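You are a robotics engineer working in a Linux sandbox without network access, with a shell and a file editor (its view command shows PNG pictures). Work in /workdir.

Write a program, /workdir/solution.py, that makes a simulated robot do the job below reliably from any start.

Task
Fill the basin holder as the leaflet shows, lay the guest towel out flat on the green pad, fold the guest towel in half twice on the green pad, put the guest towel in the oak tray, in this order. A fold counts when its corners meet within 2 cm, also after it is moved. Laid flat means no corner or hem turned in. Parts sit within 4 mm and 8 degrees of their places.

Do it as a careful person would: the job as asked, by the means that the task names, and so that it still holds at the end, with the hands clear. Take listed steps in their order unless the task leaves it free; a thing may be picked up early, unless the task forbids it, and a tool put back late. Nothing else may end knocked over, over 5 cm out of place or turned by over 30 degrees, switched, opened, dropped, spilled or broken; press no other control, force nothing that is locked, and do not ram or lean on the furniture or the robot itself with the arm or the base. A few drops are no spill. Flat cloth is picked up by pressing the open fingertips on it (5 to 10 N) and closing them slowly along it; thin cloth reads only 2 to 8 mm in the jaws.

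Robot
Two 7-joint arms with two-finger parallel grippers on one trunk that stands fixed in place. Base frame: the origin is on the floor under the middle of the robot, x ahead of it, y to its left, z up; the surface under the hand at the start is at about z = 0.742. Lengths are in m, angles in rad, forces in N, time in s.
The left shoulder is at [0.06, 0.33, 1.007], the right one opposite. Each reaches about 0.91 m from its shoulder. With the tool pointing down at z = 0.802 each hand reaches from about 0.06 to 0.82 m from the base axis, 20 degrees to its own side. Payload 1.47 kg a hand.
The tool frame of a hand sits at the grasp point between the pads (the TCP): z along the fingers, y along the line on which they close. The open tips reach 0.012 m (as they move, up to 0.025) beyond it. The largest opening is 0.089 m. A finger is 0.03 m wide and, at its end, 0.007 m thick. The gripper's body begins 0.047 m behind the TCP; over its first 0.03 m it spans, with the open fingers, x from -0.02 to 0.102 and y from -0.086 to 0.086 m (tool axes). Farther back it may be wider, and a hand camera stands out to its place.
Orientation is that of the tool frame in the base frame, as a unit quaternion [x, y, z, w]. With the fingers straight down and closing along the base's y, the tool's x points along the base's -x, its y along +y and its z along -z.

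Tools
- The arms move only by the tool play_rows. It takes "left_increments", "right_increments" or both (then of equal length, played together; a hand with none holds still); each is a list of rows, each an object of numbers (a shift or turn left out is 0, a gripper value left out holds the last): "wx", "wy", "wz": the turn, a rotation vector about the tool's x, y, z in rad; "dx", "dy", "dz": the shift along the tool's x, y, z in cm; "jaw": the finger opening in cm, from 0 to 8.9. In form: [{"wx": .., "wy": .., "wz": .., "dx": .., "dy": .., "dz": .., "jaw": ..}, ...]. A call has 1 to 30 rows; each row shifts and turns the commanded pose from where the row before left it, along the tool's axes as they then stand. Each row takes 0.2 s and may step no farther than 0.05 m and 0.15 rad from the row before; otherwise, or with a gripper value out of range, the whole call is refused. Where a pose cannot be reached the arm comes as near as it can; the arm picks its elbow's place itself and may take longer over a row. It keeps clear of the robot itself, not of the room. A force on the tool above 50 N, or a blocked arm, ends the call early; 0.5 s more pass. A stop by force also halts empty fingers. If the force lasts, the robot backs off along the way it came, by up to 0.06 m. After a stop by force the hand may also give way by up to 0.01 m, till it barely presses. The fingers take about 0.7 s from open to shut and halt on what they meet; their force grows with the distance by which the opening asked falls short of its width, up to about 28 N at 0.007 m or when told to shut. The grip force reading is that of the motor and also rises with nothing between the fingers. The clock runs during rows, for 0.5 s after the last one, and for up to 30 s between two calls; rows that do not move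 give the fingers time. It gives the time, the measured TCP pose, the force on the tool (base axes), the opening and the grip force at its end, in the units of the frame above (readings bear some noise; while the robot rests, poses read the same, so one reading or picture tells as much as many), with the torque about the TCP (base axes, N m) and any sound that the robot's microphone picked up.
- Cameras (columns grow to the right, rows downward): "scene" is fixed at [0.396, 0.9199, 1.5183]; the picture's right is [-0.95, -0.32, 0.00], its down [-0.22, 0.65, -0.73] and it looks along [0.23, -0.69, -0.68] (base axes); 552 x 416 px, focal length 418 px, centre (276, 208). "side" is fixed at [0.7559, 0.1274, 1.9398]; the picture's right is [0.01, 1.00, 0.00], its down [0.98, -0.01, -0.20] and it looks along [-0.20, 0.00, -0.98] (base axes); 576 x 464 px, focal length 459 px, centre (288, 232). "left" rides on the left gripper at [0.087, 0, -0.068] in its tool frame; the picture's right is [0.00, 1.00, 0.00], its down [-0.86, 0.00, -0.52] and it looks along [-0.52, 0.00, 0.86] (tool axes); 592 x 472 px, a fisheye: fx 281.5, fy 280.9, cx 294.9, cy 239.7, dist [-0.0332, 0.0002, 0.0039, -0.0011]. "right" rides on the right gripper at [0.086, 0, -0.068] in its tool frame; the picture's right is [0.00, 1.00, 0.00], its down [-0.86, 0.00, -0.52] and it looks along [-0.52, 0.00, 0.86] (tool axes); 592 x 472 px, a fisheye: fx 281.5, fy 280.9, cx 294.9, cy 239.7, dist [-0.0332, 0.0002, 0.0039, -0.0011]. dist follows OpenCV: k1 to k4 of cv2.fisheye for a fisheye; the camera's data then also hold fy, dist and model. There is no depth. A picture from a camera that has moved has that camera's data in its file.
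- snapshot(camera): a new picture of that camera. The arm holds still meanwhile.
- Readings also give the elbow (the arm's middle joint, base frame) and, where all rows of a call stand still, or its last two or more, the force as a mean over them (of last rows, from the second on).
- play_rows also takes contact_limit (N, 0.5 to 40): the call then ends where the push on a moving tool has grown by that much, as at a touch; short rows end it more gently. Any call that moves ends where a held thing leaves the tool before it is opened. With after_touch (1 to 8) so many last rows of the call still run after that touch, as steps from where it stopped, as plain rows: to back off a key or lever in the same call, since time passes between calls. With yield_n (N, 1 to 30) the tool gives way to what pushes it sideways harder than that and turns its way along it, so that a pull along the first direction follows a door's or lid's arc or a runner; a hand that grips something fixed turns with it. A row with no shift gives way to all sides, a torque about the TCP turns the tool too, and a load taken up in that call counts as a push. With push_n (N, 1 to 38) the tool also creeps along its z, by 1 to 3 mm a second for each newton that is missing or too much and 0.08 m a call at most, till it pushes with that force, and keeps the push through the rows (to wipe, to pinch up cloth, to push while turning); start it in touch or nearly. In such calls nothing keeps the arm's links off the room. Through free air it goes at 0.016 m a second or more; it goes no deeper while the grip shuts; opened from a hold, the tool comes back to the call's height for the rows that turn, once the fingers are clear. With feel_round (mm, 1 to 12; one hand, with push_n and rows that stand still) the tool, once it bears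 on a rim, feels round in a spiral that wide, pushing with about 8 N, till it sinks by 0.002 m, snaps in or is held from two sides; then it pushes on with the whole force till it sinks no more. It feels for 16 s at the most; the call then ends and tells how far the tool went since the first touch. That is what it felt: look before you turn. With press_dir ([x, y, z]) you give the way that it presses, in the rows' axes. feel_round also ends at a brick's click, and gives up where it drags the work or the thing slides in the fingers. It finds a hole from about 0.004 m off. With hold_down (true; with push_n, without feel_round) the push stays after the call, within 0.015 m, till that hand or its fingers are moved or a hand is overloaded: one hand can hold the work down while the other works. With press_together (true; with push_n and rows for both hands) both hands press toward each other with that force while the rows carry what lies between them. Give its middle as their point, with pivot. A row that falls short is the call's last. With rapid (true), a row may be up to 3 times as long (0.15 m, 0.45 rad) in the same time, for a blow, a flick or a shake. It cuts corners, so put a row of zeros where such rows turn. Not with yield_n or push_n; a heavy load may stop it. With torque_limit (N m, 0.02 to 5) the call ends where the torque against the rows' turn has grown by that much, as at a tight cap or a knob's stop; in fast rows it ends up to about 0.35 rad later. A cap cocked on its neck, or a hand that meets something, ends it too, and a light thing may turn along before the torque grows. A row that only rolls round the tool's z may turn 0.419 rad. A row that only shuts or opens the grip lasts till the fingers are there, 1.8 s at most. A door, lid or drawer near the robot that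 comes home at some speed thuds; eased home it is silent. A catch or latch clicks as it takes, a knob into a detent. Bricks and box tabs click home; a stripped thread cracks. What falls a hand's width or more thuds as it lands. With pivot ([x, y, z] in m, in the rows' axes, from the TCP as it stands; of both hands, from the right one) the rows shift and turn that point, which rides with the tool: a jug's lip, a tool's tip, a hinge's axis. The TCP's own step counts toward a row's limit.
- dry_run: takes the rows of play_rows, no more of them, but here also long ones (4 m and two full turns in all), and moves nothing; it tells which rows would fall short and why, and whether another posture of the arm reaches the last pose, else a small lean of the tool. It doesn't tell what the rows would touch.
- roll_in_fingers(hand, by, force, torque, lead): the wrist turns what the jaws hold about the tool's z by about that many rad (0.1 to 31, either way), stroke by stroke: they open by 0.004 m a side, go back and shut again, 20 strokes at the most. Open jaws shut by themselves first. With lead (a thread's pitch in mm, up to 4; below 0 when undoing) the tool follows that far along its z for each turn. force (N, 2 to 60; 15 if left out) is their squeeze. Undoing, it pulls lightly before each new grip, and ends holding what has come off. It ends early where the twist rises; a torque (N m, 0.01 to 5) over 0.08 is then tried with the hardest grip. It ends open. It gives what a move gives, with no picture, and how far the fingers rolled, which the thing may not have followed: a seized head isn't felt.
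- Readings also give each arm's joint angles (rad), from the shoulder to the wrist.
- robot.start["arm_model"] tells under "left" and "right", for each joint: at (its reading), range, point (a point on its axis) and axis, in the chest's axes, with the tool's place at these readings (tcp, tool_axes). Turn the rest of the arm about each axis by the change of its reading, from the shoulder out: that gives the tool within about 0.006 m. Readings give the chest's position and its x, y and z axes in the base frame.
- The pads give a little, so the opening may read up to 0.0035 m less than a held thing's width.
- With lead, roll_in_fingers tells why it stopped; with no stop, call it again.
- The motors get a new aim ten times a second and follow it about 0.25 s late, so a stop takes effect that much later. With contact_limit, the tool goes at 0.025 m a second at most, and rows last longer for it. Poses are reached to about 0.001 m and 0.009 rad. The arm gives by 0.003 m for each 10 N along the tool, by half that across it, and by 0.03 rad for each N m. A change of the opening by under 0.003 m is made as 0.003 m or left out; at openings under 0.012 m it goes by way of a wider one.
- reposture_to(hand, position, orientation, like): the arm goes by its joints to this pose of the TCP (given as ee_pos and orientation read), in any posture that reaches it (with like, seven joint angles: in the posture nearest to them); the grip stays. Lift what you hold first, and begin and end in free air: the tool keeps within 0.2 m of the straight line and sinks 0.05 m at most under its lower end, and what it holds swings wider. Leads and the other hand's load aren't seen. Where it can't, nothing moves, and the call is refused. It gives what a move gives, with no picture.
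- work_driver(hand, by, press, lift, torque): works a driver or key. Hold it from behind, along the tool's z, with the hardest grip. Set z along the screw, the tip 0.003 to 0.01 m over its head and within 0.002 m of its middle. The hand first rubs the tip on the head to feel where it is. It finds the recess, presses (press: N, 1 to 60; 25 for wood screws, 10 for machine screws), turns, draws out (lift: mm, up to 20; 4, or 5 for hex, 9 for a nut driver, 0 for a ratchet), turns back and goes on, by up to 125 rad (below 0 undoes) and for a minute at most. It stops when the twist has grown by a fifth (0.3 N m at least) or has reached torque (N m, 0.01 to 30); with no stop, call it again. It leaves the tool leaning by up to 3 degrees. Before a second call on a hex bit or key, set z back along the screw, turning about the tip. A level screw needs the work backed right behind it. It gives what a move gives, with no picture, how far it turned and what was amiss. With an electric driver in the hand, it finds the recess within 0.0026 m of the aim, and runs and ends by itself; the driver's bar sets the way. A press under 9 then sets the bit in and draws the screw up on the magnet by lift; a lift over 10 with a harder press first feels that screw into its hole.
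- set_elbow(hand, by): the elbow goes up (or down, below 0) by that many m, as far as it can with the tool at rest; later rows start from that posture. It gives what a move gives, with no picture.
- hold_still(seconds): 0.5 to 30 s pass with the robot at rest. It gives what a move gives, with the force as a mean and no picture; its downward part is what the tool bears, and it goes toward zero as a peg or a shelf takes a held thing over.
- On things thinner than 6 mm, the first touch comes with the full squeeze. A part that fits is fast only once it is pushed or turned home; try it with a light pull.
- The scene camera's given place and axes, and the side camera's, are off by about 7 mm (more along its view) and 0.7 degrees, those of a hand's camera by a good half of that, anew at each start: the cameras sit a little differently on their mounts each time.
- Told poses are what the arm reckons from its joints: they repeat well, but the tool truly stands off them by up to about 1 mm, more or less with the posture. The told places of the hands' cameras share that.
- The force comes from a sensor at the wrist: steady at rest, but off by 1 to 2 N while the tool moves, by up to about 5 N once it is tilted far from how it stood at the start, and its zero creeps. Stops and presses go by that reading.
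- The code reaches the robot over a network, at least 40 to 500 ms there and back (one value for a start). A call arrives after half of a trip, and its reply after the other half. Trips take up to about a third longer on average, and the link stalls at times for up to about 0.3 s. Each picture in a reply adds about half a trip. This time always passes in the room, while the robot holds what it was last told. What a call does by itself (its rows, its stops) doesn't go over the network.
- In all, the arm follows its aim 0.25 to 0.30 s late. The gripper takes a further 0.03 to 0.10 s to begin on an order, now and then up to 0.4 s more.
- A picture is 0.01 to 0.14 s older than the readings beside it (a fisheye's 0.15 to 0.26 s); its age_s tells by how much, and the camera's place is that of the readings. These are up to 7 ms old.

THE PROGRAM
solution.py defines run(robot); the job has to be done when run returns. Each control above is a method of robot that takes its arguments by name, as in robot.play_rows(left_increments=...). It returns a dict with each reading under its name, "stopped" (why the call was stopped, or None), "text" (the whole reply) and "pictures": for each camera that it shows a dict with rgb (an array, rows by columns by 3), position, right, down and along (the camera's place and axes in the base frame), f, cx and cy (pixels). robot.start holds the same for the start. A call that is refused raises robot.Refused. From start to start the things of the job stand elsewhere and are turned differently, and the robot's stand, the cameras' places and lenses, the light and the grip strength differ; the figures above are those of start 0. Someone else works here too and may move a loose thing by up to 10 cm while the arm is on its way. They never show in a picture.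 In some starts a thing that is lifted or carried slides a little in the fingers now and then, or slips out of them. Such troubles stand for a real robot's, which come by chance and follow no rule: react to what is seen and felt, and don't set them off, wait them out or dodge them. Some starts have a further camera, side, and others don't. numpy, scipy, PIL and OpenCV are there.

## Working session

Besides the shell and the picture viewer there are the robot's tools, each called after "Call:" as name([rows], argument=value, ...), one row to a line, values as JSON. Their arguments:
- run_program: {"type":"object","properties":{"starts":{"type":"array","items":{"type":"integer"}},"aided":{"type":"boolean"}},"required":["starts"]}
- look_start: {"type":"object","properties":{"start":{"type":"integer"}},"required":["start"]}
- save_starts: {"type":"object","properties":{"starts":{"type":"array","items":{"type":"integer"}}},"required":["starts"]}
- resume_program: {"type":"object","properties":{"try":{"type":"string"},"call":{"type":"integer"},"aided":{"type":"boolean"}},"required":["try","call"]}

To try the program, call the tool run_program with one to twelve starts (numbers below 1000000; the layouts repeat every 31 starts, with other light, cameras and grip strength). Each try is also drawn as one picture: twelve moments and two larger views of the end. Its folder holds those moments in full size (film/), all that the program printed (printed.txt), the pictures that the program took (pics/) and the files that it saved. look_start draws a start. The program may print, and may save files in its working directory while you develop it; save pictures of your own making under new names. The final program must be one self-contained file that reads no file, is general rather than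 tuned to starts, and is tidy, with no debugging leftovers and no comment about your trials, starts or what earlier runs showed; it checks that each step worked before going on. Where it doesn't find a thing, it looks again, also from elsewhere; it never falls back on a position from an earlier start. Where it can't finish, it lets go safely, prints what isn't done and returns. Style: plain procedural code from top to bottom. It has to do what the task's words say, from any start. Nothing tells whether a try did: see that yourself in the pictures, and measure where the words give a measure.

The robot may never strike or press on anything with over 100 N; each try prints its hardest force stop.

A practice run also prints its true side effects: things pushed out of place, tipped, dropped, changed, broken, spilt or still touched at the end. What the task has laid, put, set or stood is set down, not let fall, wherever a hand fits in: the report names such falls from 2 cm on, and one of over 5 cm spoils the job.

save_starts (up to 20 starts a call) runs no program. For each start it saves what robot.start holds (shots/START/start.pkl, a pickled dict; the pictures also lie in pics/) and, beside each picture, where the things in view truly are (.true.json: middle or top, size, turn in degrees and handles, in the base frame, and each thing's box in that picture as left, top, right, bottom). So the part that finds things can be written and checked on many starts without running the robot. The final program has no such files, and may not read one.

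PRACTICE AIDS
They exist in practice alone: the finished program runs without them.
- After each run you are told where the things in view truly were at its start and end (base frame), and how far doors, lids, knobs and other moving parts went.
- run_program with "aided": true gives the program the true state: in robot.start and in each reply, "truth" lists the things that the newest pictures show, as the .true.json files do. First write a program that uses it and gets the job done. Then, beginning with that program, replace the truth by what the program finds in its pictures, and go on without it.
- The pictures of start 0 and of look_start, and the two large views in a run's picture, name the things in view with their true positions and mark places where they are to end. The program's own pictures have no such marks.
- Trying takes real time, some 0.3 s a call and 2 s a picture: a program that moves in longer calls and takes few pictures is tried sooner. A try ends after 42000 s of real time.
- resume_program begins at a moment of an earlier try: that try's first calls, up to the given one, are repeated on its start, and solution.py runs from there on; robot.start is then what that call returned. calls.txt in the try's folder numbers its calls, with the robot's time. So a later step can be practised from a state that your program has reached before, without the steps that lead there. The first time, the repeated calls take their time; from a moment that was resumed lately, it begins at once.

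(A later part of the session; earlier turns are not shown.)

```bash
cd /workdir; sed -n 1,380p dev/p4_towel.py
```

```text
# ---------------------------------------------------------------- seeing the towel

def towel_colour(view):
    strength = view["red"] + view["blue"]
    core = ndimage.binary_opening(view["free"] & (strength > 0.72) & (view["blue"] > 0.3), iterations=2)
    return ndimage.binary_propagation(core, mask=view["free"] & (strength > 0.5) & (view["blue"] > 0.2))


def towel_cells(views, z):
    """The cells of the table's map at the height z that are towel in a view and bare in none."""
    cloth, bare = np.zeros(CELLS.shape[:2], bool), np.zeros(CELLS.shape[:2], bool)
    for view in views:
        pixels, mask = project(view, on_z(CELLS, z)), towel_colour(view)
        cloth |= sample(mask, pixels) > 0.5
        bare |= sample(view["free"] & ~mask & (view["light"] > 4.0), pixels) > 0.5
    return ndimage.binary_fill_holes(largest(ndimage.binary_opening(cloth & ~bare, iterations=1)))


def lookout(hand, middle):
    """The pose from which this hand's camera sees the table round middle."""
    return at(middle + [0, SIDE[hand] * 0.21], 0.98), tool(-SIDE[hand] * np.pi / 2, 0.42)


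def survey(hands=HANDS, middle=None, layers=1):
    """Raise the hands given, look at the towel with them, and give its cells."""
    middle = known["spot"] if middle is None else middle
    rise(hands)
    go({hand: [lookout(hand, middle)] for hand in hands}, jaw=WIDE, rest=2)
    cells = towel_cells([look(hand) for hand in hands], PAD_Z + (layers - 0.3) * LAYER)
    dbg_map(cells)  #DBG
    return cells


def outline_of(cells):
    """The outline of these cells, anticlockwise, as points one cell apart."""
    if cells.sum() * CELL ** 2 < 0.005:
        raise Trouble("the towel is not in view")
    line = max(cv2.findContours(cells.astype(np.uint8), cv2.RETR_EXTERNAL, cv2.CHAIN_APPROX_NONE)[0], key=len)[:, 0]
    line = ndimage.gaussian_filter1d(CELLS[line[:, 1], line[:, 0]], 1.2, axis=0, mode="wrap")
    if cv2.contourArea(line.astype(np.float32), oriented=True) < 0:
        line = line[::-1]
    run = np.r_[0, np.cumsum(np.linalg.norm(np.diff(line, axis=0), axis=1))]
    return np.stack([np.interp(np.arange(0, run[-1], CELL), run, line[:, k]) for k in (0, 1)], -1)


def tips_of(cells):
    """The outline's corners: each one's place, its angle, and the ways and straight lengths of its two edges."""
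    line = outline_of(cells)
    forth, back = np.roll(line, -10, 0) - line, np.roll(line, 10, 0) - line
    angles = (bearing(back.T) - bearing(forth.T)) % (2 * np.pi)
    tips = []
    for index in np.flatnonzero((angles < 2.35) & (angles == ndimage.minimum_filter1d(angles, 17, mode="wrap"))):
        tip, feet = {"place": line[index]}, []
        for name, sense in (("forth", 1), ("back", -1)):
            edge = line[(index + sense * np.arange(3, 100)) % len(line)]
            tip[name] = unit(edge[12:20].mean(0) - edge[:6].mean(0))
            off = np.abs((edge - edge[:20].mean(0)) @ across(tip[name])) > 0.004 + 0.25 * CELL * np.arange(len(edge))
            tip[name + "_length"] = CELL * (3 + np.argmax(np.r_[off, True]))
            feet.append(edge[:6].mean(0) @ across(tip[name]) - sense * CELL / 2)
        meeting = np.linalg.lstsq([across(tip["forth"]), across(tip["back"])], feet, rcond=None)[0]
        if np.linalg.norm(meeting - tip["place"]) < 0.01:
            tip["place"] = meeting
        tip["angle"] = (bearing(tip["back"]) - bearing(tip["forth"])) % (2 * np.pi)
        tip["inward"] = heading(bearing(tip["forth"]) + tip["angle"] / 2)
        tips.append(tip)
    return tips


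def squareness(tip):
    """From 0 to 1: how much a tip looks like a corner of the cloth."""
    return np.exp(-((tip["angle"] - np.pi / 2) / 0.5) ** 2) * min(1, min(tip["forth_length"], tip["back_length"]) / 0.05)


def rectangle_of(cells):
    """The middle of the cells' bounding rectangle, the way of its long side (leftward) and its two lengths."""
    middle, size, degrees = cv2.minAreaRect(outline_of(cells).astype(np.float32))
    way = heading(np.radians(degrees + (90 if size[0] < size[1] else 0)))
    return np.array(middle), way * np.sign(way[1]), max(size) + CELL, min(size) + CELL


def corners_of(cells, along):
    """The outline's four corners, by hand and by sense: 1 for the far ones, -1 for the near ones."""
    line = np.r_[outline_of(cells), np.reshape([tip["place"] for tip in tips_of(cells)], (-1, 2))]
    return {(hand, sense): line[np.argmax(line @ (SIDE[hand] * along - sense * across(along)))]
            for hand in HANDS for sense in (1, -1)}


def breadths(cells, way):
    """How broad the cells are across this way, strip by strip, leaving out both ends."""
    run = CELLS[cells] @ way
    inner = np.arange(run.min() + 0.04, run.max() - 0.04, 0.01)
    return np.array([np.maximum(0, 1 - np.abs(run - middle) / 0.012).sum() for middle in inner]) * CELL ** 2 / 0.012


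def lies_flat(cells):
    """Whether the towel has its full length and width everywhere, which no turned corner or hem leaves it."""
    _, along, long, short = rectangle_of(cells)
    if long < TOWEL_LONG - 0.02 or short < TOWEL_SHORT - 0.02:
        return False
    corners = corners_of(cells, along)
    lengths = [np.linalg.norm(corners["left", sense] - corners["right", sense]) for sense in (1, -1)]
    widths = [np.linalg.norm(corners[hand, 1] - corners[hand, -1]) for hand in HANDS]
    dbg("flat?", np.array(lengths), np.array(widths), np.array([breadths(cells, across(along)).min(), breadths(cells, along).min()]), np.array([long, short]))  #DBG
    return (min(*lengths, *breadths(cells, across(along))) > TOWEL_LONG - 0.009
            and min(*widths, *breadths(cells, along)) > TOWEL_SHORT - 0.006)


def share_of(cells):
    """How much of the towel's full area these cells cover."""
    return cells.sum() * CELL ** 2 / (TOWEL_LONG * TOWEL_SHORT)


def on_pad(cells):
    return share_of(cells) > 0.07 and (pad_local(CELLS[cells])[:, 1] > -PAD_HALF[1]).mean() > 0.7


def is_packet(cells):
    _, _, long, short = rectangle_of(cells)
    return long < PACKET + 0.05 and cells.sum() * CELL ** 2 > 0.83 * long * short


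# ---------------------------------------------------------------- handling cloth

PINCH, HEM_PINCH = 0.06, 0.045  # the openings from which cloth is pinched at a tip, and at a hem
INSET = 0.021  # how far from a corner its hem is pinched
SPRING = 0.043  # how far beyond the fingers a pinched hem comes down
PINCHED = 0.0031  # what the jaws read for each layer between them
TIPS = 0.024  # how far the shut fingertips stand beyond the TCP


def holds_cloth(hand):
    return 0.0012 < opening(hand) < 0.04


def off_the_rim(places, width):
    """Whether a pinch from this opening at these places cannot catch the tray's rim."""
    return gap_to(TRAY, known["frames"][TRAY], on_z(places[..., :2], PAD_Z)) > width / 2 + 0.015


def standing(hand, place, axes, width):
    """The pose with the fingertips at this place, or None. Beyond the upright reach it leans, along the pads' faces."""
    sense = np.sign(axes[:2, 0] @ heading(outward(hand, place)))
    for lean in sense * np.arange(0, 0.58, 0.05):
        leant = axes @ spin([0, lean, 0])
        point = place - tip_reach(width) * leant[:, 2] + 0.014 * leant[:, 0] * np.clip(lean / 0.1, -1, 1)
        if in_reach(hand, point, leant):
            lowest = at(point, point[2] - place[2] + PAD_Z + 0.003), leant
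            clear = clearance(placed(lowest, hand_points(width))) > 0.002 and off_the_rim(place, width)
            return (point, leant) if clear else None
    return None


def pinch(poses, width, sweeps):
    """Press the open fingertips down from these poses and shut them slowly, each hand shifting by its sweep meanwhile.

    Tells whether they all hold cloth."""
    go({hand: [(at(point, max(point[2] + 0.02, min(aimed(hand)[2], 0.88))), axes)] for hand, (point, axes) in poses.items()},
       jaw=width, rest=1)
    go({hand: [point + 0.012 * UP, point] for hand, (point, _) in poses.items()}, speed=0.15)
    rows, widths = {}, np.arange(width, 0.001, -0.0036)[1:]
    for hand, (_, axes) in poses.items():
        dx, dy, _ = (100 * axes.T @ at(sweeps[hand], 0) / len(widths)).tolist()
        rows[hand] = [dict(dx=dx + 0.06 * (-1) ** k, dy=dy, jaw=100 * float(now) * (now > 0.012)) for k, now in enumerate(widths)]
    play({hand: [{"dz": 0.0}] * 3 + part + [{"dz": 0.0}] * 2 for hand, part in rows.items()}, push_n=7.0)
    known["aim"].update({hand: pose(hand) for hand in poses})
    dbg_state("shut", list(poses))  #DBG
    move({hand: [aimed(hand, 0.02 * UP)] for hand in poses}, speed=0.1)
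    if not all(holds_cloth(hand) for hand in poses): dbg("MISSED", list(poses))  #DBG
    return all(holds_cloth(hand) for hand in poses)


def top_pose(hand, cells, point, yaw, layers):
    """The pose nearest to a point that has both fingertips on the cloth, or None."""
    places = CELLS[cells & (np.linalg.norm(CELLS - point, axis=-1) < 0.09) & off_the_rim(CELLS, PINCH)]
    if not len(places):
        return None
    feet = np.array([a * heading(yaw) + b * across(heading(yaw))
                     for a in (-0.013, 0, 0.013) for b in (-PINCH / 2 - 0.006, 0, PINCH / 2 + 0.006)])
    misses = (~cells[cell_of(places[:, None] + feet)]).sum(1)
    place = places[np.argmin(0.02 * misses + np.linalg.norm(places - point, axis=1))]
    return standing(hand, at(place, PAD_Z + 0.014 + layers * LAYER), tool(yaw), PINCH)


def hem_pose(hand, point, inward, yaw, width=HEM_PINCH, layers=1):
    """The pose with one fingertip on the pad just outside a hem and the other on the cloth, or None."""
    thickness = layers * (LAYER - 0.0005)
    tilt = np.arcsin(thickness / width)
    place = at(point + inward * (width / 2 * np.cos(tilt) - 0.003), PAD_Z + thickness / 2 + 0.008)
    return standing(hand, place, tool(yaw, tilt, bearing(inward)), width)


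def pinch_hems(grips, width=HEM_PINCH, layers=1):
    """Pinch the hem at each hand's (point, way inward, yaw): the outer finger sweeps it against the inner one.

    Gives how much farther along the hem each hand holds it than asked, as a leaning hand does."""
    poses = {hand: hem_pose(hand, *grip, width, layers) for hand, grip in grips.items()}
    if None in poses.values():
        raise Trouble("a hem of the towel is out of reach")
    if not pinch(poses, width, {hand: grip[1] * width / 2 for hand, grip in grips.items()}):
        raise Trouble("a pinch caught no cloth")
    return {hand: (placed(poses[hand], TIPS * UP)[:2] - point) @ heading(yaw) for hand, (point, _, yaw) in grips.items()}


def pinch_tip(hand, cells, tips):
    """Pinch the first of these tips that the hand can get at, in one way after the other. Gives how far in the hold is."""
    for tip in tips:
        place, inward = tip["place"], tip["inward"]
        yaw = easy_yaw(hand, place, bearing(across(inward)))
        ways = [(hem_pose(hand, place, inward, yaw, PINCH, 1.3), inward * PINCH / 2),
                (top_pose(hand, cells, place, outward(hand, place), 2), np.zeros(2)),
                (hem_pose(hand, place, inward, yaw, PINCH, 2.6), inward * PINCH / 2)]
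        for way, sweep in ways:
            dbg("tip", place, round(tip["angle"], 2), way and way[0], sweep)  #DBG
            if way and pinch({hand: way}, PINCH, {hand: sweep}):
                return 0.01 + np.linalg.norm(way[0][:2] + 0.7 * sweep - place)
    raise Trouble("no tip of the towel could be pinched")


def corner_grip(hand, corner, edge, sense):
    """The grip on the hem that runs from this corner along edge; sense is 1 for a far hem and -1 for a near one."""
    return corner + INSET * edge, -SIDE[hand] * sense * across(edge), bearing(edge)


def carry(ways, **options):
    """A move with the towel in these hands."""
    go(ways, **options)
    if not all(holds_cloth(hand) for hand in ways):
        raise Trouble("the towel slipped out of the fingers")


def both_ends(middle, span):
    return {hand: middle + SIDE[hand] * known["along"] * span / 2 for hand in HANDS}


def draw_taut(most):
    """Draw the hands apart till the cloth between them pulls, up to the span given. Gives the span."""
    along = at(known["along"], 0)
    more = most - (aimed("left") - aimed("right")) @ along
    move({hand: [aimed(hand, SIDE[hand] * along * more / 2)] for hand in HANDS}, speed=0.025, contact_limit=2.5)
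    dbg_state("taut")  #DBG
    if not all(holds_cloth(hand) for hand in HANDS):
        raise Trouble("the towel slipped out of the fingers")
    return (aimed("left") - aimed("right")) @ along


def hang_and_lay(middle, full, yaws, way, z):
    """Hang the towel taut between the hands, which hold it about full apart, and lay it down behind them.

    They move along way and end on both sides of middle, at the height z. Gives how far apart they are."""
    hang = TOWEL_SHORT - SPRING + 0.006
    starts = both_ends(middle - way * (hang + 0.07), full - 0.035)
    carry({hand: [aimed(hand, 0.03 * UP), leaning(hand, at(starts[hand], PAD_Z + TIPS + hang + 0.03), yaws[hand])]
           for hand in HANDS}, speed=0.2, rest=2)
    span = draw_taut(full + 0.015)
    carry({hand: [leaning(hand, at(end - 0.03 * way, z + 0.03), yaws[hand]), leaning(hand, at(end, z), yaws[hand])]
           for hand, end in both_ends(middle, span - 0.003).items()}, speed=0.14)
    dbg_state("laid %.3f of %.3f" % (span, full))  #DBG
    return span


def sweep_off(hands, way):
    """Let go of pinched hems, and brush them out along way."""
    set_jaws(hands, 0.022)
    go({hand: [aimed(hand, at(0.02 * way, 0))] for hand in hands}, jaw=0.06, speed=0.05)
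    move({hand: [aimed(hand, at(0.045 * way, 0)), aimed(hand, at(0.055 * way, 0.04))] for hand in hands}, speed=0.08)


def let_go():
    """Put down on the pad whatever cloth the hands hold, open them and lift them."""
    known["aim"] = {hand: pose(hand) for hand in HANDS}
    high = [hand for hand in HANDS if "spot" in known and holds_cloth(hand) and aimed(hand)[2] > 0.83]
    if high:
        ends = both_ends(known["spot"] - 0.08 * known["far"], 0.28)
        ways = {hand: [leaning(hand, at(ends[hand], 0.815), bearing(known["aim"][hand][1][:, 0]))] for hand in high}
        for hand in set(HANDS) - set(high):
            set_jaws([hand], 0.05)
            rise([hand])
            ways[hand] = [parked(hand)]
        move(ways, speed=0.15)
    set_jaws(HANDS, 0.05)
    rise(HANDS)


def parked(hand):
    """A pose that is out of the other hand's way."""
    return at(pad_point(0, 0) * [0, 1] + [0.45, SIDE[hand] * 0.42], 1.02), tool(-SIDE[hand] * np.pi / 2)


# ---------------------------------------------------------------- laying the towel flat

def inward_yaws():
    return {hand: bearing(-SIDE[hand] * known["along"]) for hand in HANDS}


def lay_long_edge(insets, yaws, sense):
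    """Lay the towel on its spot by the long edge in the hands, which goes to the far side if sense is 1."""
    way = sense * known["far"]
    middle = known["spot"] + way * (TOWEL_SHORT / 2 - SPRING + 0.009) + known["along"] * (insets["right"] - insets["left"]) / 2
    hang_and_lay(middle, TOWEL_LONG - insets["left"] - insets["right"], yaws, way, PAD_Z + TIPS + LAYER + 0.01)
    sweep_off(HANDS, way)


def drape(length):
    """Let the towel hang from the right hand, no longer than length, and lay it on the pad with its tail to the right."""
    top, yaw = PAD_Z + TIPS + length, bearing(known["far"])
    start, end = (known["spot"] + side * known["along"] for side in (-0.16, 0.1))
    stops = at(aimed("right"), top), at(start, top), at(end, max(top - 0.26, 0.82)), at(end, 0.81)
    go({"left": [parked("left")]})
    carry({"right": [leaning("right", stop, yaw) for stop in stops]}, speed=0.2)
    set_jaws(["right"], 0.05)


def pluck(cells):
    """Pinch the top layer of a folded or stray towel, at its loose corner if that can be, and drape it over the pad."""
    middle, along, _, _ = rectangle_of(cells)
    along = along * np.sign(along @ (known["along"] + known["far"]))
    corner = corners_of(cells, along)["left", -1]
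    go({"left": [parked("left")]})
    for place in (corner - 0.025 * (along + across(along)), (corner + middle) / 2, middle, middle - 0.05 * along):
        way = top_pose("right", cells, place, outward("right", place), 6)
        dbg("pluck", place, way and way[0])  #DBG
        if way and pinch({"right": way}, PINCH, {"right": np.zeros(2)}):
            return drape(TOWEL_LONG + 0.05)
    raise Trouble("the towel's top layer could not be pinched")


def shake_out(cells, swappers):
    """Open a heap: hang it by a tip, then by its diagonal, then by a long edge, for which one hand takes a new hold."""
    spot, along, far = known["spot"], known["along"], known["far"]
    diagonal, middle = np.hypot(TOWEL_LONG, TOWEL_SHORT), CELLS[cells].mean(0)
    go({"left": [parked("left")]})
    insets = {"right": pinch_tip("right", cells, sorted(tips_of(cells), key=lambda tip: (
        0.25 * (tip["place"] - middle) @ along + 0.03 * tip["angle"] - np.linalg.norm(tip["place"] - middle) - 0.04 * squareness(tip))))}

    # Hung by any point, the towel's lowest point is a corner; it is drawn out as the tail of a strip.
    yaws = {hand: bearing(far) for hand in HANDS}
    line, top = spot - 0.02 * far, PAD_Z + diagonal - insets["right"] + 0.025
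    carry({"right": [aimed("right", 0.06 * UP), leaning("right", at(line + 0.08 * along, top - 0.1), yaws["right"]),
                     leaning("right", at(line + 0.1 * along, top), yaws["right"])]}, speed=0.2, rest=2)
    carry({"right": [leaning("right", at(line - 0.37 * along, 0.92), yaws["right"])]}, speed=0.17)
    cells = survey(["left"], line - 0.07 * along)
    tail = ((CELLS[cells] - line) @ along).max(initial=-0.17)
    dbg("tail at", round(tail, 3))  #DBG
    if tail < 0.02:  # so short a strip is not held by a corner, but its tail is one
        return drape(tail + 0.49)
    tips = sorted(tips_of(cells), key=lambda tip: -tip["place"] @ along - 0.03 * squareness(tip))
    insets["left"] = pinch_tip("left", cells, tips[:1])

    # Laid down by its diagonal, the towel shows its other two corners. Only the upper one gives an untwisted edge.
    full, swapper = diagonal - insets["right"] - insets["left"] - 0.006, next(swappers)
    middle = spot - 0.11 * far + (0.19 - full / 2) * along
    hang_and_lay(middle, full, yaws, -far, 0.815)
    end, other = aimed(swapper)[:2], aimed(OTHER[swapper])[:2]
    set_jaws([swapper], 0.03)
    cells = survey([swapper], middle + 0.12 * far + 0.05 * SIDE[swapper] * along)
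    tips = [tip for tip in tips_of(cells) if SIDE[swapper] * (tip["place"] - other) @ along > 0.24
            and SIDE[swapper] * (end - tip["place"]) @ along > 0 and (tip["place"] - end) @ far > 0.1]
    if not tips:
        raise Trouble("the towel shows no side corner")
    tip = max(tips, key=lambda tip: tip["place"] @ far + 0.05 * squareness(tip))
    dbg("side", tip["place"], round(tip["angle"], 2))  #DBG
    grip = corner_grip(swapper, tip["place"], tip["back" if swapper == "left" else "forth"], 1)
    if hem_pose(swapper, *grip):
        insets[swapper], yaws[swapper] = INSET + pinch_hems({swapper: grip})[swapper], inward_yaws()[swapper]
    else:
        insets[swapper] = pinch_tip(swapper, cells, [tip])
    lay_long_edge(insets, yaws, -1)


def long_edge(cells):
    """The grips on the best long edge that has two clean corners, and 1 if it is the far one, else -1; or None."""
    best, best_score = None, 0.3 if share_of(cells) > 0.72 else 0.55
    tips = tips_of(cells)
    for first in tips:
        for second in tips:
            length, way = np.linalg.norm(second["place"] - first["place"]), unit(second["place"] - first["place"])
            outside = ((CELLS[cells] - first["place"]) @ across(way) < -0.06).mean()
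            if not 0.33 < length < TOWEL_LONG + 0.02 or abs(way @ known["along"]) < 0.7 or outside > 0.02:
                continue
            sense = int(np.sign(way @ known["along"]))
```

```bash
cd /workdir; sed -n 381,700p dev/p4_towel.py
```

```text
            score = np.sqrt(squareness(first) * squareness(second)) * (length / TOWEL_LONG) ** 4
            score *= max(0, min(first["forth"] @ way, -second["back"] @ way)) * (1 if sense > 0 else 0.6)
            hands = HANDS[::-sense]
            grips = {hands[0]: corner_grip(hands[0], first["place"], first["forth"], sense),
                     hands[1]: corner_grip(hands[1], second["place"], second["back"], sense)}
            if score > best_score and all(hem_pose(hand, *grip) for hand, grip in grips.items()):
                best, best_score = (grips, sense), score
    dbg("long edge", round(best_score, 2), best and (best[1], [g[0] for g in best[0].values()]))  #DBG
    return best


def track_tray(view):
    """As track, for the tray in a view where the towel may hide a part of it."""
    return track(TRAY, [dict(view, free=view["free"] & ~ndimage.binary_dilation(towel_colour(view), iterations=3))])


def tray_cells():
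    """Look down into the tray with the right hand, and give the cells of the towel there."""
    rise(["right"])
    go({"right": [leaning("right", at(known["frames"][TRAY][0] - [0.08, 0, 0], 0.98), 0.0, 0.3)]}, jaw=WIDE, rest=2)
    view = look("right")
    track_tray(view)
    cells = towel_cells([view], TRAY_FLOOR + 3.7 * LAYER)
    dbg_map(cells)  #DBG
    return cells


def find_towel():
    """The towel's cells, sought on the pad and in the tray, and then from other places; or None."""
    for shift in ((0, 0), (-0.08, 0.12), (0.05, -0.12)):
        cells = survey(middle=known["spot"] + shift)
        cells = cells if on_pad(cells) else tray_cells()
        if share_of(cells) > 0.07:
            return cells
    return None


def far_grips(cells):
    """The grips on the flat towel's two far corners."""
    corners = corners_of(cells, known["along"])
    return {hand: corner_grip(hand, corners[hand, 1], unit(corners[OTHER[hand], 1] - corners[hand, 1]), 1) for hand in HANDS}


def well_placed(cells):
    """Whether the flat towel lies on the pad, with room for the fingers that are to fold it."""
    x, y = pad_local(CELLS[cells]).T
    dbg("placed?", np.array([x.min(), x.max(), y.min(), y.max(), holder_side()]))  #DBG
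    return (np.abs(x).max() < PAD_HALF[0] + 0.005 and 0.011 - PAD_HALF[1] < y.min() and y.max() < min(PAD_HALF[1], holder_side() - 0.002)
            and all(hem_pose(hand, *grip) for hand, grip in far_grips(cells).items()))


def lay_flat():
    """Bring the towel from any state to lying flat on the pad. Gives its cells."""
    swappers, to_beat = itertools.cycle(HANDS), 0.0
    while known["reply"]["time"] < PATIENCE:
        try:
            cells = find_towel()
            if cells is None:
                break
            share, last, to_beat = share_of(cells), to_beat, 0.0
            if not on_pad(cells) or is_packet(cells):
                pluck(cells)
            elif lies_flat(cells) and well_placed(cells):
                return cells
            elif share > last and long_edge(cells):
                grips, sense = long_edge(cells)
                to_beat = min(share + 0.08, 0.9)
                lay_long_edge({hand: INSET + more for hand, more in pinch_hems(grips).items()}, inward_yaws(), -sense)
            else:
                dbg("shake", round(share, 2))  #DBG
                shake_out(cells, swappers)
        except Trouble as trouble:
            print("Trying again, as", trouble)
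            dbg("TROUBLE", trouble)  #DBG
            let_go()
    raise Trouble("the towel was not found" if known["reply"]["time"] < PATIENCE else "the time for the towel has run out")


# ---------------------------------------------------------------- folding

# The second fold and the way to the tray push the inner layers out at the open end and in from the hems, and shift
# the top layer the other way. So the first fold leaves the upper layer a little short at the right end and a little
# over the hems, and the second one goes a little far and keeps a little back from the hems.
SHORTFALL = {"left": -0.0055, "right": 0.01}
OVERHANG = {"left": 0.0055, "right": 0.0075}
OVERREACH, SETBACK = 0.005, 0.0025
FINE = 0.0005  # the grid on which the folded towel's corners are measured


def fold_over(holds, way, yaws, layers, apexes):
    """Bring pinched hems over these apexes to these holds, and let them down there."""
    z = PAD_Z + TIPS + 2 * layers * LAYER
    carry({hand: [leaning(hand, apexes[hand], yaws[hand]), leaning(hand, at(hold - 0.025 * way, z + 0.025), yaws[hand]),
                  leaning(hand, at(hold, z + 0.01), yaws[hand])] for hand, hold in holds.items()}, speed=0.12)
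    dbg_state("over", list(holds))  #DBG
    sweep_off(list(holds), way)


def check_size(cells, length, width, slack):
    """Make sure that the folded towel is no bigger than it should be, nor much smaller."""
    _, _, long, short = rectangle_of(cells)
    if not (-0.02 < long - length < slack and -0.012 < short - width < 0.011):
        raise Trouble("the folded towel measures %.3f by %.3f m" % (long, short))


def fold_lengthwise(cells):
    """Fold the flat towel's far edge onto its near edge.

    Gives the strip's cells, and how much farther its upper layer stands over the lower one at the right end than at the left."""
    corners, more = corners_of(cells, known["along"]), pinch_hems(far_grips(cells))
    along = unit(corners["left", -1] - corners["right", -1])
    holds = {hand: corners[hand, -1] - SIDE[hand] * (INSET + more[hand] + SHORTFALL[hand]) * along
             + (OVERHANG[hand] - SPRING) * across(along) for hand in HANDS}
    apexes = {hand: at((aimed(hand)[:2] + hold) / 2, PAD_Z + TIPS + 0.005 + np.linalg.norm(aimed(hand)[:2] - hold) / 2)
              for hand, hold in holds.items()}
    fold_over(holds, across(along), {hand: bearing(-SIDE[hand] * along) for hand in HANDS}, 1, apexes)
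    strip = survey(layers=2)
    dbg_fold("fold1", strip)  #DBG
    check_size(strip, TOWEL_LONG, STRIP, 0.02)
    left, right = ((end_of(strip, hand, rectangle_of(strip)[1])[0] - end_of(cells, hand, along)[0]) @ across(along) for hand in HANDS)
    return strip, right - left


def end_of(cells, hand, along):
    """At this hand's end of a folded towel: the corner where the hems meet, and the way from there along the end."""
    line = outline_of(cells)
    run, side = SIDE[hand] * line @ along, -line @ across(along)
    near = run > run.max() - 0.07
    low, high = side[near].min(), side[near].max()
    end = line[near & (side > low + 0.015) & (side < high - 0.025)]
    hem = line[near & (run < run.max() - 0.025) & (side < (low + high) / 2)]
    if len(end) < 10 or len(hem) < 5:
        raise Trouble("the towel's end is not seen")
    slope, offset = np.polyfit(-end @ across(along), end @ along, 1)
    low = np.median(-hem @ across(along))
    return (offset + slope * low) * along - low * across(along), unit(slope * along - across(along))


def edge_end(contrast, row):
    """Follow a level edge from this row of the first column. Gives the row and the column where it ends."""
    seen = []
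    for column in range(contrast.shape[1]):
        if column % 2:
            row = np.clip(row + np.argmax(contrast[row - 1:row + 2, column]) - 1, 1, len(contrast) - 2)
        seen.append(contrast[row, column])
        if column > 10 and max(seen[-3:]) < 0.45 * np.median(seen[-30:]):
            break
    return row, column - 2


def ledge(view, corner, along, floor):
    """How far lower layers stand out beyond the top one, where a view from above shows them shaded by it; else 0."""
    inward, places = np.mgrid[0.008:0.024:FINE, -0.05:0.03:FINE]
    pixels = project(view, on_z(corner + places[..., None] * along - inward[..., None] * across(along), floor + 3.7 * LAYER))
    light, blue = (ndimage.gaussian_filter(sample(view[name], pixels), (3, 1)) for name in ("light", "blue"))
    ends = np.argmax(blue < (np.median(blue[:, :30]) + np.median(blue[:, -10:])) / 2, axis=1)
    shade = np.mean([np.interp(end - np.arange(4, 66), np.arange(len(row)), row) for row, end in zip(light, ends)], axis=0)
    steps = shade[6:] - shade[:-6]
    return (10 + np.argmax(steps)) * FINE * (steps.max() > 0.09)


def stagger(low, high, corner, along, floor):
    """How far apart the folded towel's corners lie, from a low and a high view of its hems."""
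    heights, places = np.mgrid[0.05:-0.015:-FINE, -0.085:0.03:FINE]
    pixels = project(low, on_z(corner + places[..., None] * along, floor + heights))
    light, blue = (ndimage.gaussian_filter(sample(low[name], pixels), (1, 2)) for name in ("light", "blue"))
    bare, full = np.median(blue[:, -10:]), np.median(blue[:50, :50])
    cloth = np.clip((blue - bare) / max(full - bare, 0.1), 0, 1)
    mask, ends = largest(cloth > 0.5), []
    for image, which in ((light, 0), (cloth, -1)):  # the top layer's side is darker than its top
        contrast = np.pad((image[:-6] - image[6:]) * mask[:-6], ((3, 3), (0, 0)))
        first = contrast[:, :12].mean(1)
        edges = np.flatnonzero((first > 0.33) & (first == ndimage.maximum_filter1d(first, 7)))
        if not len(edges):
            raise Trouble("the folded towel's hems are not seen")
        ends.append((edges[which], *edge_end(contrast, edges[which])))
    (top_first, top_row, top_end), (bottom_first, bottom_row, bottom_end) = FINE * np.array(ends)
    if bottom_first - top_first < 2 * LAYER:
        raise Trouble("the folded towel does not show all its layers")
    if bottom_row - top_row > 5.4 * LAYER:
        raise Trouble("a turned corner props the folded towel open")
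    mask[:max(0, ends[0][0] - 6)] = False
    column = np.flatnonzero(mask.sum(0) > 2).max()
    tip_row, tip_end = FINE * np.flatnonzero(mask[:, column]).mean(), FINE * column

    # The longest layer is an inner one. A corner that stands back from the hems appears higher than it is.
    eye = camera_pose(low)[0] - at(corner, floor + 2 * LAYER)
    slant = eye[:2] @ across(along) / eye[2]
    top = max(tip_end - top_end + 0.001, ledge(high, corner, along, floor)), max(0, LAYER - (tip_row - top_row)) * slant
    bottom = tip_end - bottom_end + 0.002, max(0, bottom_row - tip_row - 2.1 * LAYER) * slant
    between = top[0] - bottom[0], (bottom_row - top_row - 3.5 * LAYER) * slant * 0.75
    known["parts"] = top, bottom, between  #DBG
    return np.linalg.norm([top, bottom, between], axis=1).max()


def check_corners(cells, along, floor, most):
    """Look at the twice folded towel's four corners from the side, and make sure that they meet within most."""
    corner, _ = end_of(cells, "left", along)
    axes = tool(bearing(across(along)), 0.6, bearing(-across(along)))
    point = at(corner + 0.05 * (across(along) - along), floor + 0.093)
    rise(["right"])
    go({"left": [parked("left")], "right": [(point + 0.09 * UP, axes)]}, jaw=WIDE)
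    views = []
    for stop in (point, point + 0.09 * UP):
        go({"right": [stop]}, speed=0.12, rest=3)
        views.append(look("right"))
    apart = stagger(*views, corner, along, floor)
    dbg("== stagger", 1000 * np.array(known["parts"]).ravel())  #DBG
    if apart > most:
        raise Trouble("the folded towel's corners are %.3f m apart" % apart)


def fold_across(cells, skew):
    """Fold the strip's right end onto its left end, after drawing that end clear of the holder. Gives the new cells."""
    along, from_corner = rectangle_of(cells)[1], 0.06
    corner, edge = end_of(cells, "right", along)
    pinch_hems({"right": (corner + from_corner * edge, across(edge), bearing(edge))}, 0.05, 2)
    height = TOWEL_LONG / 2 - 0.02
    top = aimed("right")[:2] - along * max(0, known["spot"][1] - 0.04)
    carry({"right": [(at(top, PAD_Z + TIPS + height), tool(bearing(-across(along))))]}, speed=0.1)
    cells = survey(["left"], top + 0.25 * along, 2)
    corner, edge = end_of(cells, "left", along)
    dbg("tail", corner, edge, top)  #DBG
    along = unit(corner + from_corner * edge - top)
    hold = corner + (from_corner + SETBACK - skew) * edge + (OVERREACH - SPRING) * along
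    go({"left": [parked("left")]})
    fold_over({"right": hold}, along, {"right": bearing(edge)}, 2, {"right": at(hold - 0.18 * along, PAD_Z + TIPS + height - 0.01)})
    cells = survey(layers=4)
    dbg_fold("fold2", cells)  #DBG
    check_size(cells, PACKET, STRIP, 0.018)
    return cells


# ---------------------------------------------------------------- the tray

def find_tray():
    """Look for the tray to the right of the pad, from more and more places."""
    views = []
    for x, y, yaw in ((-0.04, -0.42, 1.57), (-0.1, -0.36, 0.0), (0.0, -0.5, 0.8), (-0.12, -0.28, -0.8)):
        rise(["right"])
        go({"right": [leaning("right", at(pad_point(x, y), 1.0), yaw, 0.2)]}, rest=2)
        views.append(look("right"))
        frame = locate(TRAY, views, cells_near(pad_point(0, -0.42), 0.36)) if len(views) > 1 else None
        if frame:
            return note(TRAY, frame)
    raise Trouble("the tray was not found")


def take_up(cells, width, from_corner):
    """Pinch all four layers of the folded towel at its open end, and hang it from the right hand."""
    for _ in range(4):
        along = rectangle_of(cells)[1]
        corner, edge = end_of(cells, "left", along)
        point, axes = corner + from_corner * edge + 0.004 * along, tool(bearing(edge))
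        go({"left": [parked("left")], "right": [(at(point - 0.035 * along, 0.92), axes)]})
        pinch_hems({"right": (point, -across(edge), bearing(edge))}, width, 4)
        if opening("right") > 3.5 * PINCHED:
            start = known["aim"]["right"]
            carry({"right": [(start[0] + at(-0.08 * along, 0.1), axes)]}, speed=0.15, rest=2)
            dbg_state("lifted", ["right"])  #DBG
            if opening("right") > 3.3 * PINCHED:
                return carry({"right": [start[0] + at(-0.1 * along, 0.2)]}, speed=0.15)
            go({"right": [start]}, speed=0.1)
        dbg("== SOME LAYERS", opening("right"))  #DBG
        set_jaws(["right"], 0.05)
        cells = survey(layers=4)
        dbg_fold("again", cells)  #DBG
        check_size(cells, PACKET, STRIP, 0.018)
    raise Trouble("the fingers hold only some of the towel's layers")


def put_in_tray(cells):
    """Take the folded towel by its open end, hang it over the tray and lay it in there. Gives its cells and its way."""
    width, from_corner = 0.078, 0.055
    find_tray()
    take_up(cells, width, from_corner)
    for _ in range(3):
        middle, axes = known["frames"][TRAY]
        way = axes[:2, 0] * np.sign(axes[0, 0])
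        hold = middle[:2] + way * (PACKET / 2 - width + 0.012) + across(way) * (STRIP / 2 - from_corner - 0.013)
        yaw = bearing(-across(way))
        carry({"right": [leaning("right", at(hold - 0.18 * way, TRAY_FLOOR + TIPS + 0.19), yaw)]}, speed=0.15, rest=3)
        moved = track_tray(look("right"))
        if moved is not None and moved < 0.015:
            break
    else:
        raise Trouble("the tray is not where it was")
    z = TRAY_FLOOR + TIPS + 4 * LAYER
    carry({"right": [leaning("right", at(hold - 0.03 * way, z + 0.035), yaw), leaning("right", at(hold, z + 0.008), yaw)]}, speed=0.12)
    dbg_state("laid", ["right"])  #DBG
    set_jaws(["right"], 0.03)
    go({"right": [aimed("right", at(0.026 * way, 0))]}, jaw=0.085, speed=0.05)
    go({"right": [aimed("right", 0.06 * UP)]}, speed=0.1)

    cells = tray_cells()
    dbg_fold("tray", cells)  #DBG
    check_size(cells, PACKET, STRIP, 0.018)
    if gap_to(TRAY, known["frames"][TRAY], on_z(CELLS[cells], TRAY_FLOOR)).min() < -0.001:
        raise Trouble("the towel lies on the tray's rim")
    along = rectangle_of(cells)[1]
    return cells, along * np.sign(along @ way)


def choose_spot():
    """Where on the pad the towel is to lie: well within reach."""
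    known["along"], known["far"] = pad_axes()[:, 1], pad_axes()[:, 0]
    known["spot"] = pad_point(np.clip(0.567 - known["pad"][0], -0.07, 0.03), -0.005)
```

```bash
cd /workdir; ls runs | tail -30; d=runs/028_start352; ls $d $d/film; ls $d/pics | head -60; cat $d/printed.txt | head -40; sed -n 1,70p $d/calls.txt
```

```text
026_start324
026_start325
026_start327
026_start332
026_start337
026_start338
027_start311
027_start313
027_start315
027_start317
027_start319
027_start322
027_start323
027_start330
027_start333
027_start334
027_start336
027_start340
028_start342
028_start349
028_start350
028_start352
028_start357
028_start359
028_start360
028_start361
028_start362
028_start364
028_start366
028_start370
runs/028_start352:
calls.txt
film
film.png
pics
printed.txt
solution.py

runs/028_start352/film:
00_0s.png
01_22s.png
02_47s.png
03_74s.png
04_91s.png
05_113s.png
06_136s.png
07_163s.png
08_196s.png
09_244s.png
10_289s.png
11_336s.png
000_left.json
000_left.png
000_right.json
000_right.png
000_scene.json
000_scene.png
000_side.json
000_side.png
005_left.json
005_left.png
006_right.json
006_right.png
009_left.json
009_left.png
010_right.json
010_right.png
014_left.json
014_left.png
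016_left.json
016_left.png
019_left.json
019_left.png
022_left.json
022_left.png
031_left.json
031_left.png
040_left.json
040_left.png
042_left.json
042_left.png
056_left.json
056_left.png
058_left.json
058_left.png
061_left.json
061_left.png
065_left.json
065_left.png
067_left.json
067_left.png
070_left.json
070_left.png
074_left.json
074_left.png
076_left.json
076_left.png
079_left.json
079_left.png
083_left.json
083_left.png
085_left.json
085_left.png
087_left.json
087_left.png
091_left.json
091_left.png
094_left.json
094_left.png
096_left.json
096_left.png
Trying again, as a move was cut short: stopped in row 5 (left hand): the held thing left the tool; the commanded pose is now the measured one
Trying again, as there is no way to grip the tooth beaker
Trying again, as there is no way to grip the tooth beaker
Trying again, as there is no way to grip the tooth beaker
Trying again, as there is no way to grip the tooth beaker
Trying again, as there is no way to grip the tooth beaker
Trying again, as there is no way to grip the tooth beaker
Trying again, as there is no way to grip the tooth beaker
Trying again, as there is no way to grip the tooth beaker
Trying again, as there is no way to grip the tooth beaker
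Trying again, as there is no way to grip the tooth beaker
Trying again, as there is no way to grip the tooth beaker
Trying again, as there is no way to grip the tooth beaker
Trying again, as there is no way to grip the tooth beaker
Trying again, as there is no way to grip the tooth beaker
Trying again, as there is no way to grip the tooth beaker
Trying again, as there is no way to grip the tooth beaker
Stopping, as not all parts could be put in the holder
Not done: fill the basin holder, lay the towel flat, fold the towel twice, put the towel in the tray
1 3.9 s reposture_to
2 7.7 s reposture_to
3 9.8 s play_rows
4 10.2 s snapshot
5 10.9 s snapshot
6 14.5 s play_rows
7 14.9 s snapshot
8 15.5 s snapshot
9 18.5 s play_rows
10 22.3 s play_rows
11 22.7 s snapshot
12 25.5 s play_rows
13 25.9 s snapshot
14 29.3 s play_rows
15 29.6 s snapshot
16 40.8 s play_rows
17 41.2 s snapshot
18 43.3 s play_rows
19 44.7 s play_rows
20 47.3 s play_rows
21 48.9 s play_rows
22 50.6 s play_rows
23 56.3 s play_rows
24 56.8 s snapshot
25 58.8 s play_rows
26 62.4 s play_rows
27 63.7 s play_rows
28 65.3 s play_rows
29 66.6 s play_rows
30 68.8 s play_rows
31 69.2 s snapshot
32 73.8 s play_rows
33 74.2 s snapshot
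34 75.8 s play_rows
35 77.1 s play_rows
36 79.7 s play_rows
37 81.8 s play_rows
38 83.6 s play_rows
39 85.3 s play_rows
40 86.7 s play_rows
41 88.0 s play_rows
42 90.6 s play_rows
43 91.0 s snapshot
44 93.8 s play_rows
45 94.2 s snapshot
46 97.5 s play_rows
47 97.9 s snapshot
48 102.7 s play_rows
49 105.8 s play_rows
50 106.2 s snapshot
51 109.0 s play_rows
52 109.4 s snapshot
53 112.8 s play_rows
54 113.1 s snapshot
55 117.7 s play_rows
56 120.9 s play_rows
57 121.3 s snapshot
58 124.1 s play_rows
59 124.5 s snapshot
60 127.8 s play_rows
61 128.2 s snapshot
62 132.8 s play_rows
63 136.0 s play_rows
64 136.4 s snapshot
65 139.2 s play_rows
66 139.6 s snapshot
67 142.9 s play_rows
68 143.3 s snapshot
69 147.6 s play_rows
70 150.7 s play_rows
```

```bash
cd /workdir; cat dev/t_tray.py dev/off.py dev/mkres.py dev/b.sh dev/dbg.py dev/mont.py
```

```text
# replay pad calibration + tray search on the saved pictures of runs
import sys,glob,json,importlib.util,numpy as np,cv2
sys.path.insert(0,'/workdir/dev'); from common import load_pic
def load(path):
    import types; m=types.ModuleType('S'); exec(open(path).read(),m.__dict__); return m
def pics(d): return sorted(glob.glob(d+'/pics/*.png'),key=lambda f:(int(f.split('/')[-1].split('_')[0]),f))
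def setup(S,d):
    K=S.known; K.clear(); K.update(mount={},tint={},frames={},seated=[],slid=False)
    F=[f for f in pics(d) if f.endswith(('left.png','right.png'))]
    hand=lambda f:'left' if f.endswith('left.png') else 'right'
    V=[]
    k=0
    V=[S.view_of(hand(f),load_pic(f)) for f in F[:4]];k=4
    K['pad']=S.rough_pad(V)
    while K['pad'] is None:
        V+=[S.view_of(hand(f),load_pic(f)) for f in F[k:k+2]];k+=2;K['pad']=S.rough_pad(V)
    V+=[S.view_of(hand(f),load_pic(f)) for f in F[k:k+5]];k+=5
    S.calibrate(V); S.map_table([v for v in V if v['hand']=='left'])
    R=[f for f in F[k:] if hand(f)=='right']
    return R
if __name__=='__main__':
    S=load(sys.argv[1])
    for d in sys.argv[2:]:
        R=setup(S,d); V=[S.view_of('right',load_pic(f)) for f in R[:2]]
        cells=S.cells_near(S.pad_point(0,-.42),.36); t=S.THINGS[S.TRAY]['size']
        true=S.pad_point(-.04,-.39)
        print(d[-12:],'pad',S.known['pad'].round(3))
        for xy,yaw in S.spots(S.TRAY,V,cells,t[2]-.001,[t[0]/2,t[1]/2],4):
            f,m=S.verified(S.TRAY,V,S.upright(xy,yaw)); print('   spot',(xy-true).round(3),round(yaw,2),'->',(f[0][:2]-true).round(3),round(m,2))
        f,m=S.verified(S.TRAY,V,S.upright(true,0.)); print('   truth ->',(f[0][:2]-true).round(3),round(m,2))
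        f=S.locate(S.TRAY,V,cells); print('   locate',f and (f[0][:2]-true).round(3))
# offline harness: from off import *  -> S (namespace of the program's parts)
import sys,re,glob,types; sys.path.insert(0,'/workdir/dev')
from common import load_pic,truth,start
from mont import mont
import numpy as np,cv2
np.set_printoptions(precision=4,suppress=True,linewidth=200)
S=types.ModuleType('S')
import os
src=''.join(open(f'/workdir/dev/{n}.py').read() for n in('p0_head','p1_motion','p2_camera','p3_see','p3_holder','p4_towel') if os.path.exists(f'/workdir/dev/{n}.py'))
S.dbg=lambda *a:None; S.dbg_state=S.dbg_map=S.dbg_fit=S.dbg_truth=S.dbg
exec(compile(src,'S','exec'),S.__dict__)
def setup(s=0,run=None):
    class R: pass
    R.start=start(s if s<40 else s%31); S.wake(R)
    if run:
        v=np.array(eval(re.findall(r'calibrated (\[[^\]]*\])',open(f'/workdir/runs/{run}/log.txt').read())[0]))/1000
        S.known['pad']=v[:3]; S.known['mount']={'left':v[3:9],'right':v[9:15]}
def views(run,hand='left'):
    return [dict(S.view_of(hand,load_pic(f)),file=f[-12:-4]) for f in sorted(glob.glob(f'/workdir/runs/{run}/pics/*_{hand}.png'))]
# mkres.py run call -> dev/res.py
import sys,re
run,n=sys.argv[1],int(sys.argv[2])
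v=eval(re.findall(r'calibrated (\[[^\]]*\])',open(f'/workdir/runs/{run}/log.txt').read())[0])
sn=[d for d in map(eval,open(f'/workdir/runs/{run}/snaps.txt')) if d['n']<=n][-1]
import pickle
st=pickle.load(open(f'/workdir/shots/{int(run.split("start")[1])%31}/start.pkl','rb'))
open('/workdir/dev/res.py','w').write(f'''
def resume(robot):
    robot.start.setdefault("arm_model",{st['arm_model']!r}); robot.start.setdefault("chest position",{list(st['chest position'])!r}); robot.start.setdefault("chest axes",{[list(a) for a in st['chest axes']]!r})
    wake(robot); v=np.array({v!r})/1000
    known.update(pad=v[:3],mount=dict(left=v[3:9],right=v[9:15]),frames={{k:(np.array(a),np.array(b)) for k,(a,b) in {sn['frames']!r}.items()}},seated={sn['seated']!r},table=np.ones(CELLS.shape[:2],bool))
    if "truth" in robot.start: _D['truth'].update({{t['name']:t for t in robot.start['truth']}})
    choose_spot()

''')
#!/bin/bash
# b.sh final | b.sh "python expr in stage and pad (x,y in mm) that says whether to force one redo"
cd /workdir; P="dev/p1_motion.py dev/p2_camera.py dev/p3_see.py dev/p3_holder.py dev/p4_towel.py dev/p5_main.py"
if [ "$1" = final ]; then dev/build.sh final $P; else cat > dev/var.py <<V
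PATIENCE=${2:-1000}
def FORCE(stage):
    x,y=np.round(known['pad'][:2]*20).astype(int).tolist()
    if _D.get('forced') or _D.get('flats',0)>1 or not (${1:-False}): return False
    _D['forced']=True; return True
V
dev/build.sh $P dev/var.py; fi
import time as _time, pickle as _pickle
_D={'t0':_time.time(),'n':0,'truth':{}}
def dbg(*a):
    np.set_printoptions(precision=3,suppress=True,linewidth=200)
    with open('log.txt','a') as f: print(f"[{known['reply']['time']:.0f}/{_time.time()-_D['t0']:.0f} c{_D['n']}]",*a,file=f)
def dbg_reply(control,r):
    _D['n']+=1
    if 'left_ee_pos' in r:
        with open('joints.txt','a') as f: print(_D['n'],control,*[f"{h[0]} {np.round(r[h+'_ee_pos'],2).tolist()} {np.round(r[h+'_joint angles'],2).tolist()} e{r[h+'_elbow'][2]:.2f}".replace(', ',',') for h in HANDS],file=f)
    if 'truth' in r: _D['truth'].update({t['name']:t for t in r['truth']})
    if control=='snapshot':
        with open('snaps.txt','a') as f: print(repr(dict(n=_D['n'],pose={h:[x.tolist() for x in pose(h)] for h in HANDS},open={h:opening(h) for h in HANDS},truth=[{k:v for k,v in t.items() if k not in('box','size')} for t in r.get('truth',[])],held={k:np.asarray(v).tolist() for k,v in known.get('held',{}).items()},frames={k:[x.tolist() for x in v] for k,v in known['frames'].items()},seated=known['seated'])),file=f)
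    for line in r['text'].split('\n'):
        if not line.startswith(('time','left_','right_','chest','left joints','right joints','taken','stops so far')): dbg('   !',control,line[:150])
def dbg_state(tag,hands=None):
    r=known['reply'];t=_D['truth'].get('guest towel',{})
    dbg(tag,*[f"{h[0]}{np.round(r[h+'_ee_pos'],3).tolist()} F{r[h+'_force']} o{r[h+'_opening']*1000:.1f}" for h in (hands or HANDS)])
    if t: dbg('      T',str(t['own_corners']).replace(' ','').replace('0.','.'),t['lies_open'],t['top_z'],{k:v for k,v in t.items() if k not in('own_corners','lies_open','top_z','name','corners','centre','box')} or '')
def dbg_image(tag,im):
    cv2.imwrite(f"d{_D['n']:03d}_{tag}.png",np.ascontiguousarray(np.clip(im,0,255).astype(np.uint8)[...,::-1]))
def dbg_dump(tag,obj):
    _pickle.dump(obj,open(f"d{_D['n']:03d}_{tag}.pkl",'wb'))


def dbg_map(cells):
    im=np.zeros(cells.shape+(3,),np.uint8); im[cells]=(170,100,190)
    px=lambda p:(int(round((p[1]-CELLS[0,0,1])/CELL)),int(round((p[0]-CELLS[0,0,0])/CELL)))
    cv2.polylines(im,[np.array([px(pad_point(a*PAD_HALF[0],b*PAD_HALF[1])) for a,b in((1,1),(1,-1),(-1,-1),(-1,1))])],True,(0,160,0),1)
    if cells.sum()>500:
        for t in tips_of(cells): cv2.circle(im,px(t['place']),3,(255,255,0),-1)
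    for c in _D['truth'].get('guest towel',{}).get('own_corners',[]): cv2.circle(im,px(c),6,(0,255,255),1)
    dbg_image('map',im[::-1,::-1][70:420,60:560]); dbg_state('seen',[]) 


def dbg_fit(*a): pass
_N={'toothbrush tube':'tube','tooth beaker':'beak','mouthwash bottle':'blue','hand cream bottle':'pink','wrapped soap':'soap','basin holder':'hold'}
def dbg_truth(tag,name=None):
    out=[]
    for n in ([name] if name else _N):
        t=_D['truth'].get(n)
        f=held_frame() if known.get('held',{}).get('name')==n else known['frames'].get(n)
        if not t: continue
        e='?' if f is None else np.round(1000*(placed(f,[0,0,THINGS[n]['size'][2]/2])-t['centre'])).astype(int).tolist()
        out.append(f"{_N[n]}{e}"+(f" tilt{t['tilt']} foot{t['foot_top_z'][0]}" if name or t['tilt']>3 else '')+(f" yaw{(np.degrees(bearing(f[1][:,0]))-t['yaw']+90)%180-90:.1f}" if f is not None and n in(SOAP,HOLDER) else ''))
    dbg(tag,'ERR',*out)


def dbg_fold(tag,cells=None):
    if tag=='flat': _D['flats']=_D.get('flats',0)+1
    t=_D['truth'].get('guest towel')
    s='' if cells is None else 'rect %s %.3f %.3f %.3f'%(np.round(rectangle_of(cells)[0],3).tolist(),bearing(rectangle_of(cells)[1])-np.pi/2,*rectangle_of(cells)[2:])
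    if t:
        c=np.array(t['own_corners']); c=c[np.argsort(c[:,2])]
        d=np.linalg.norm(c[:,None,:2]-c[None,:,:2],axis=-1)
        if d.max()<.12: s+=' MAX %d rel %s'%(1000*d.max(),np.rint(1000*(c[1:,:2]-c[0,:2])).astype(int).tolist())
        else:
            for side in (c[c[:,1]>c[:,1].mean()],c[c[:,1]<=c[:,1].mean()]):
                if len(side)==2: s+=' pair %s'%np.rint(1000*(side[1]-side[0])).astype(int).tolist()
        s+=' open %s top %s'%(t['lies_open'],t['top_z'])
    dbg('==',tag,s)
import sys, cv2, numpy as np
def mont(files, out, cols=3, scale=1.0, labels=None):
    ims=[]
    for i,f in enumerate(files):
        im=cv2.imread(f) if isinstance(f,str) else f
        if im is None: im=np.zeros((100,100,3),np.uint8)
        im=cv2.resize(im,None,fx=scale,fy=scale,interpolation=cv2.INTER_AREA if scale<1 else cv2.INTER_CUBIC)
        lab=labels[i] if labels else (f[-34:] if isinstance(f,str) else str(i))
        cv2.putText(im,str(lab),(4,14),0,0.45,(0,0,255),1)
        ims.append(im)
    h=max(i.shape[0] for i in ims); w=max(i.shape[1] for i in ims)
    rows=(len(ims)+cols-1)//cols
    M=np.zeros((rows*h,cols*w,3),np.uint8)
    for k,im in enumerate(ims):
        M[k//cols*h:k//cols*h+im.shape[0],k%cols*w:k%cols*w+im.shape[1]]=im
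    cv2.imwrite(out,M)
if __name__=='__main__':
    mont(sys.argv[4:],sys.argv[1],int(sys.argv[2]),float(sys.argv[3]))
```

```bash
cd /workdir; d=runs/028_start352/pics; python3 dev/mont.py v/a.png 3 1 $d/031_left.png $d/040_left.png $d/042_left.png $d/056_left.png $d/058_left.png $d/061_left.png; ls $d | sed -n 1,40p | tr '\n' ' '
```

```text
000_left.json 000_left.png 000_right.json 000_right.png 000_scene.json 000_scene.png 000_side.json 000_side.png 005_left.json 005_left.png 006_right.json 006_right.png 009_left.json 009_left.png 010_right.json 010_right.png 014_left.json 014_left.png 016_left.json 016_left.png 019_left.json 019_left.png 022_left.json 022_left.png 031_left.json 031_left.png 040_left.json 040_left.png 042_left.json 042_left.png 056_left.json 056_left.png 058_left.json 058_left.png 061_left.json 061_left.png 065_left.json 065_left.png 067_left.json 067_left.png 
```

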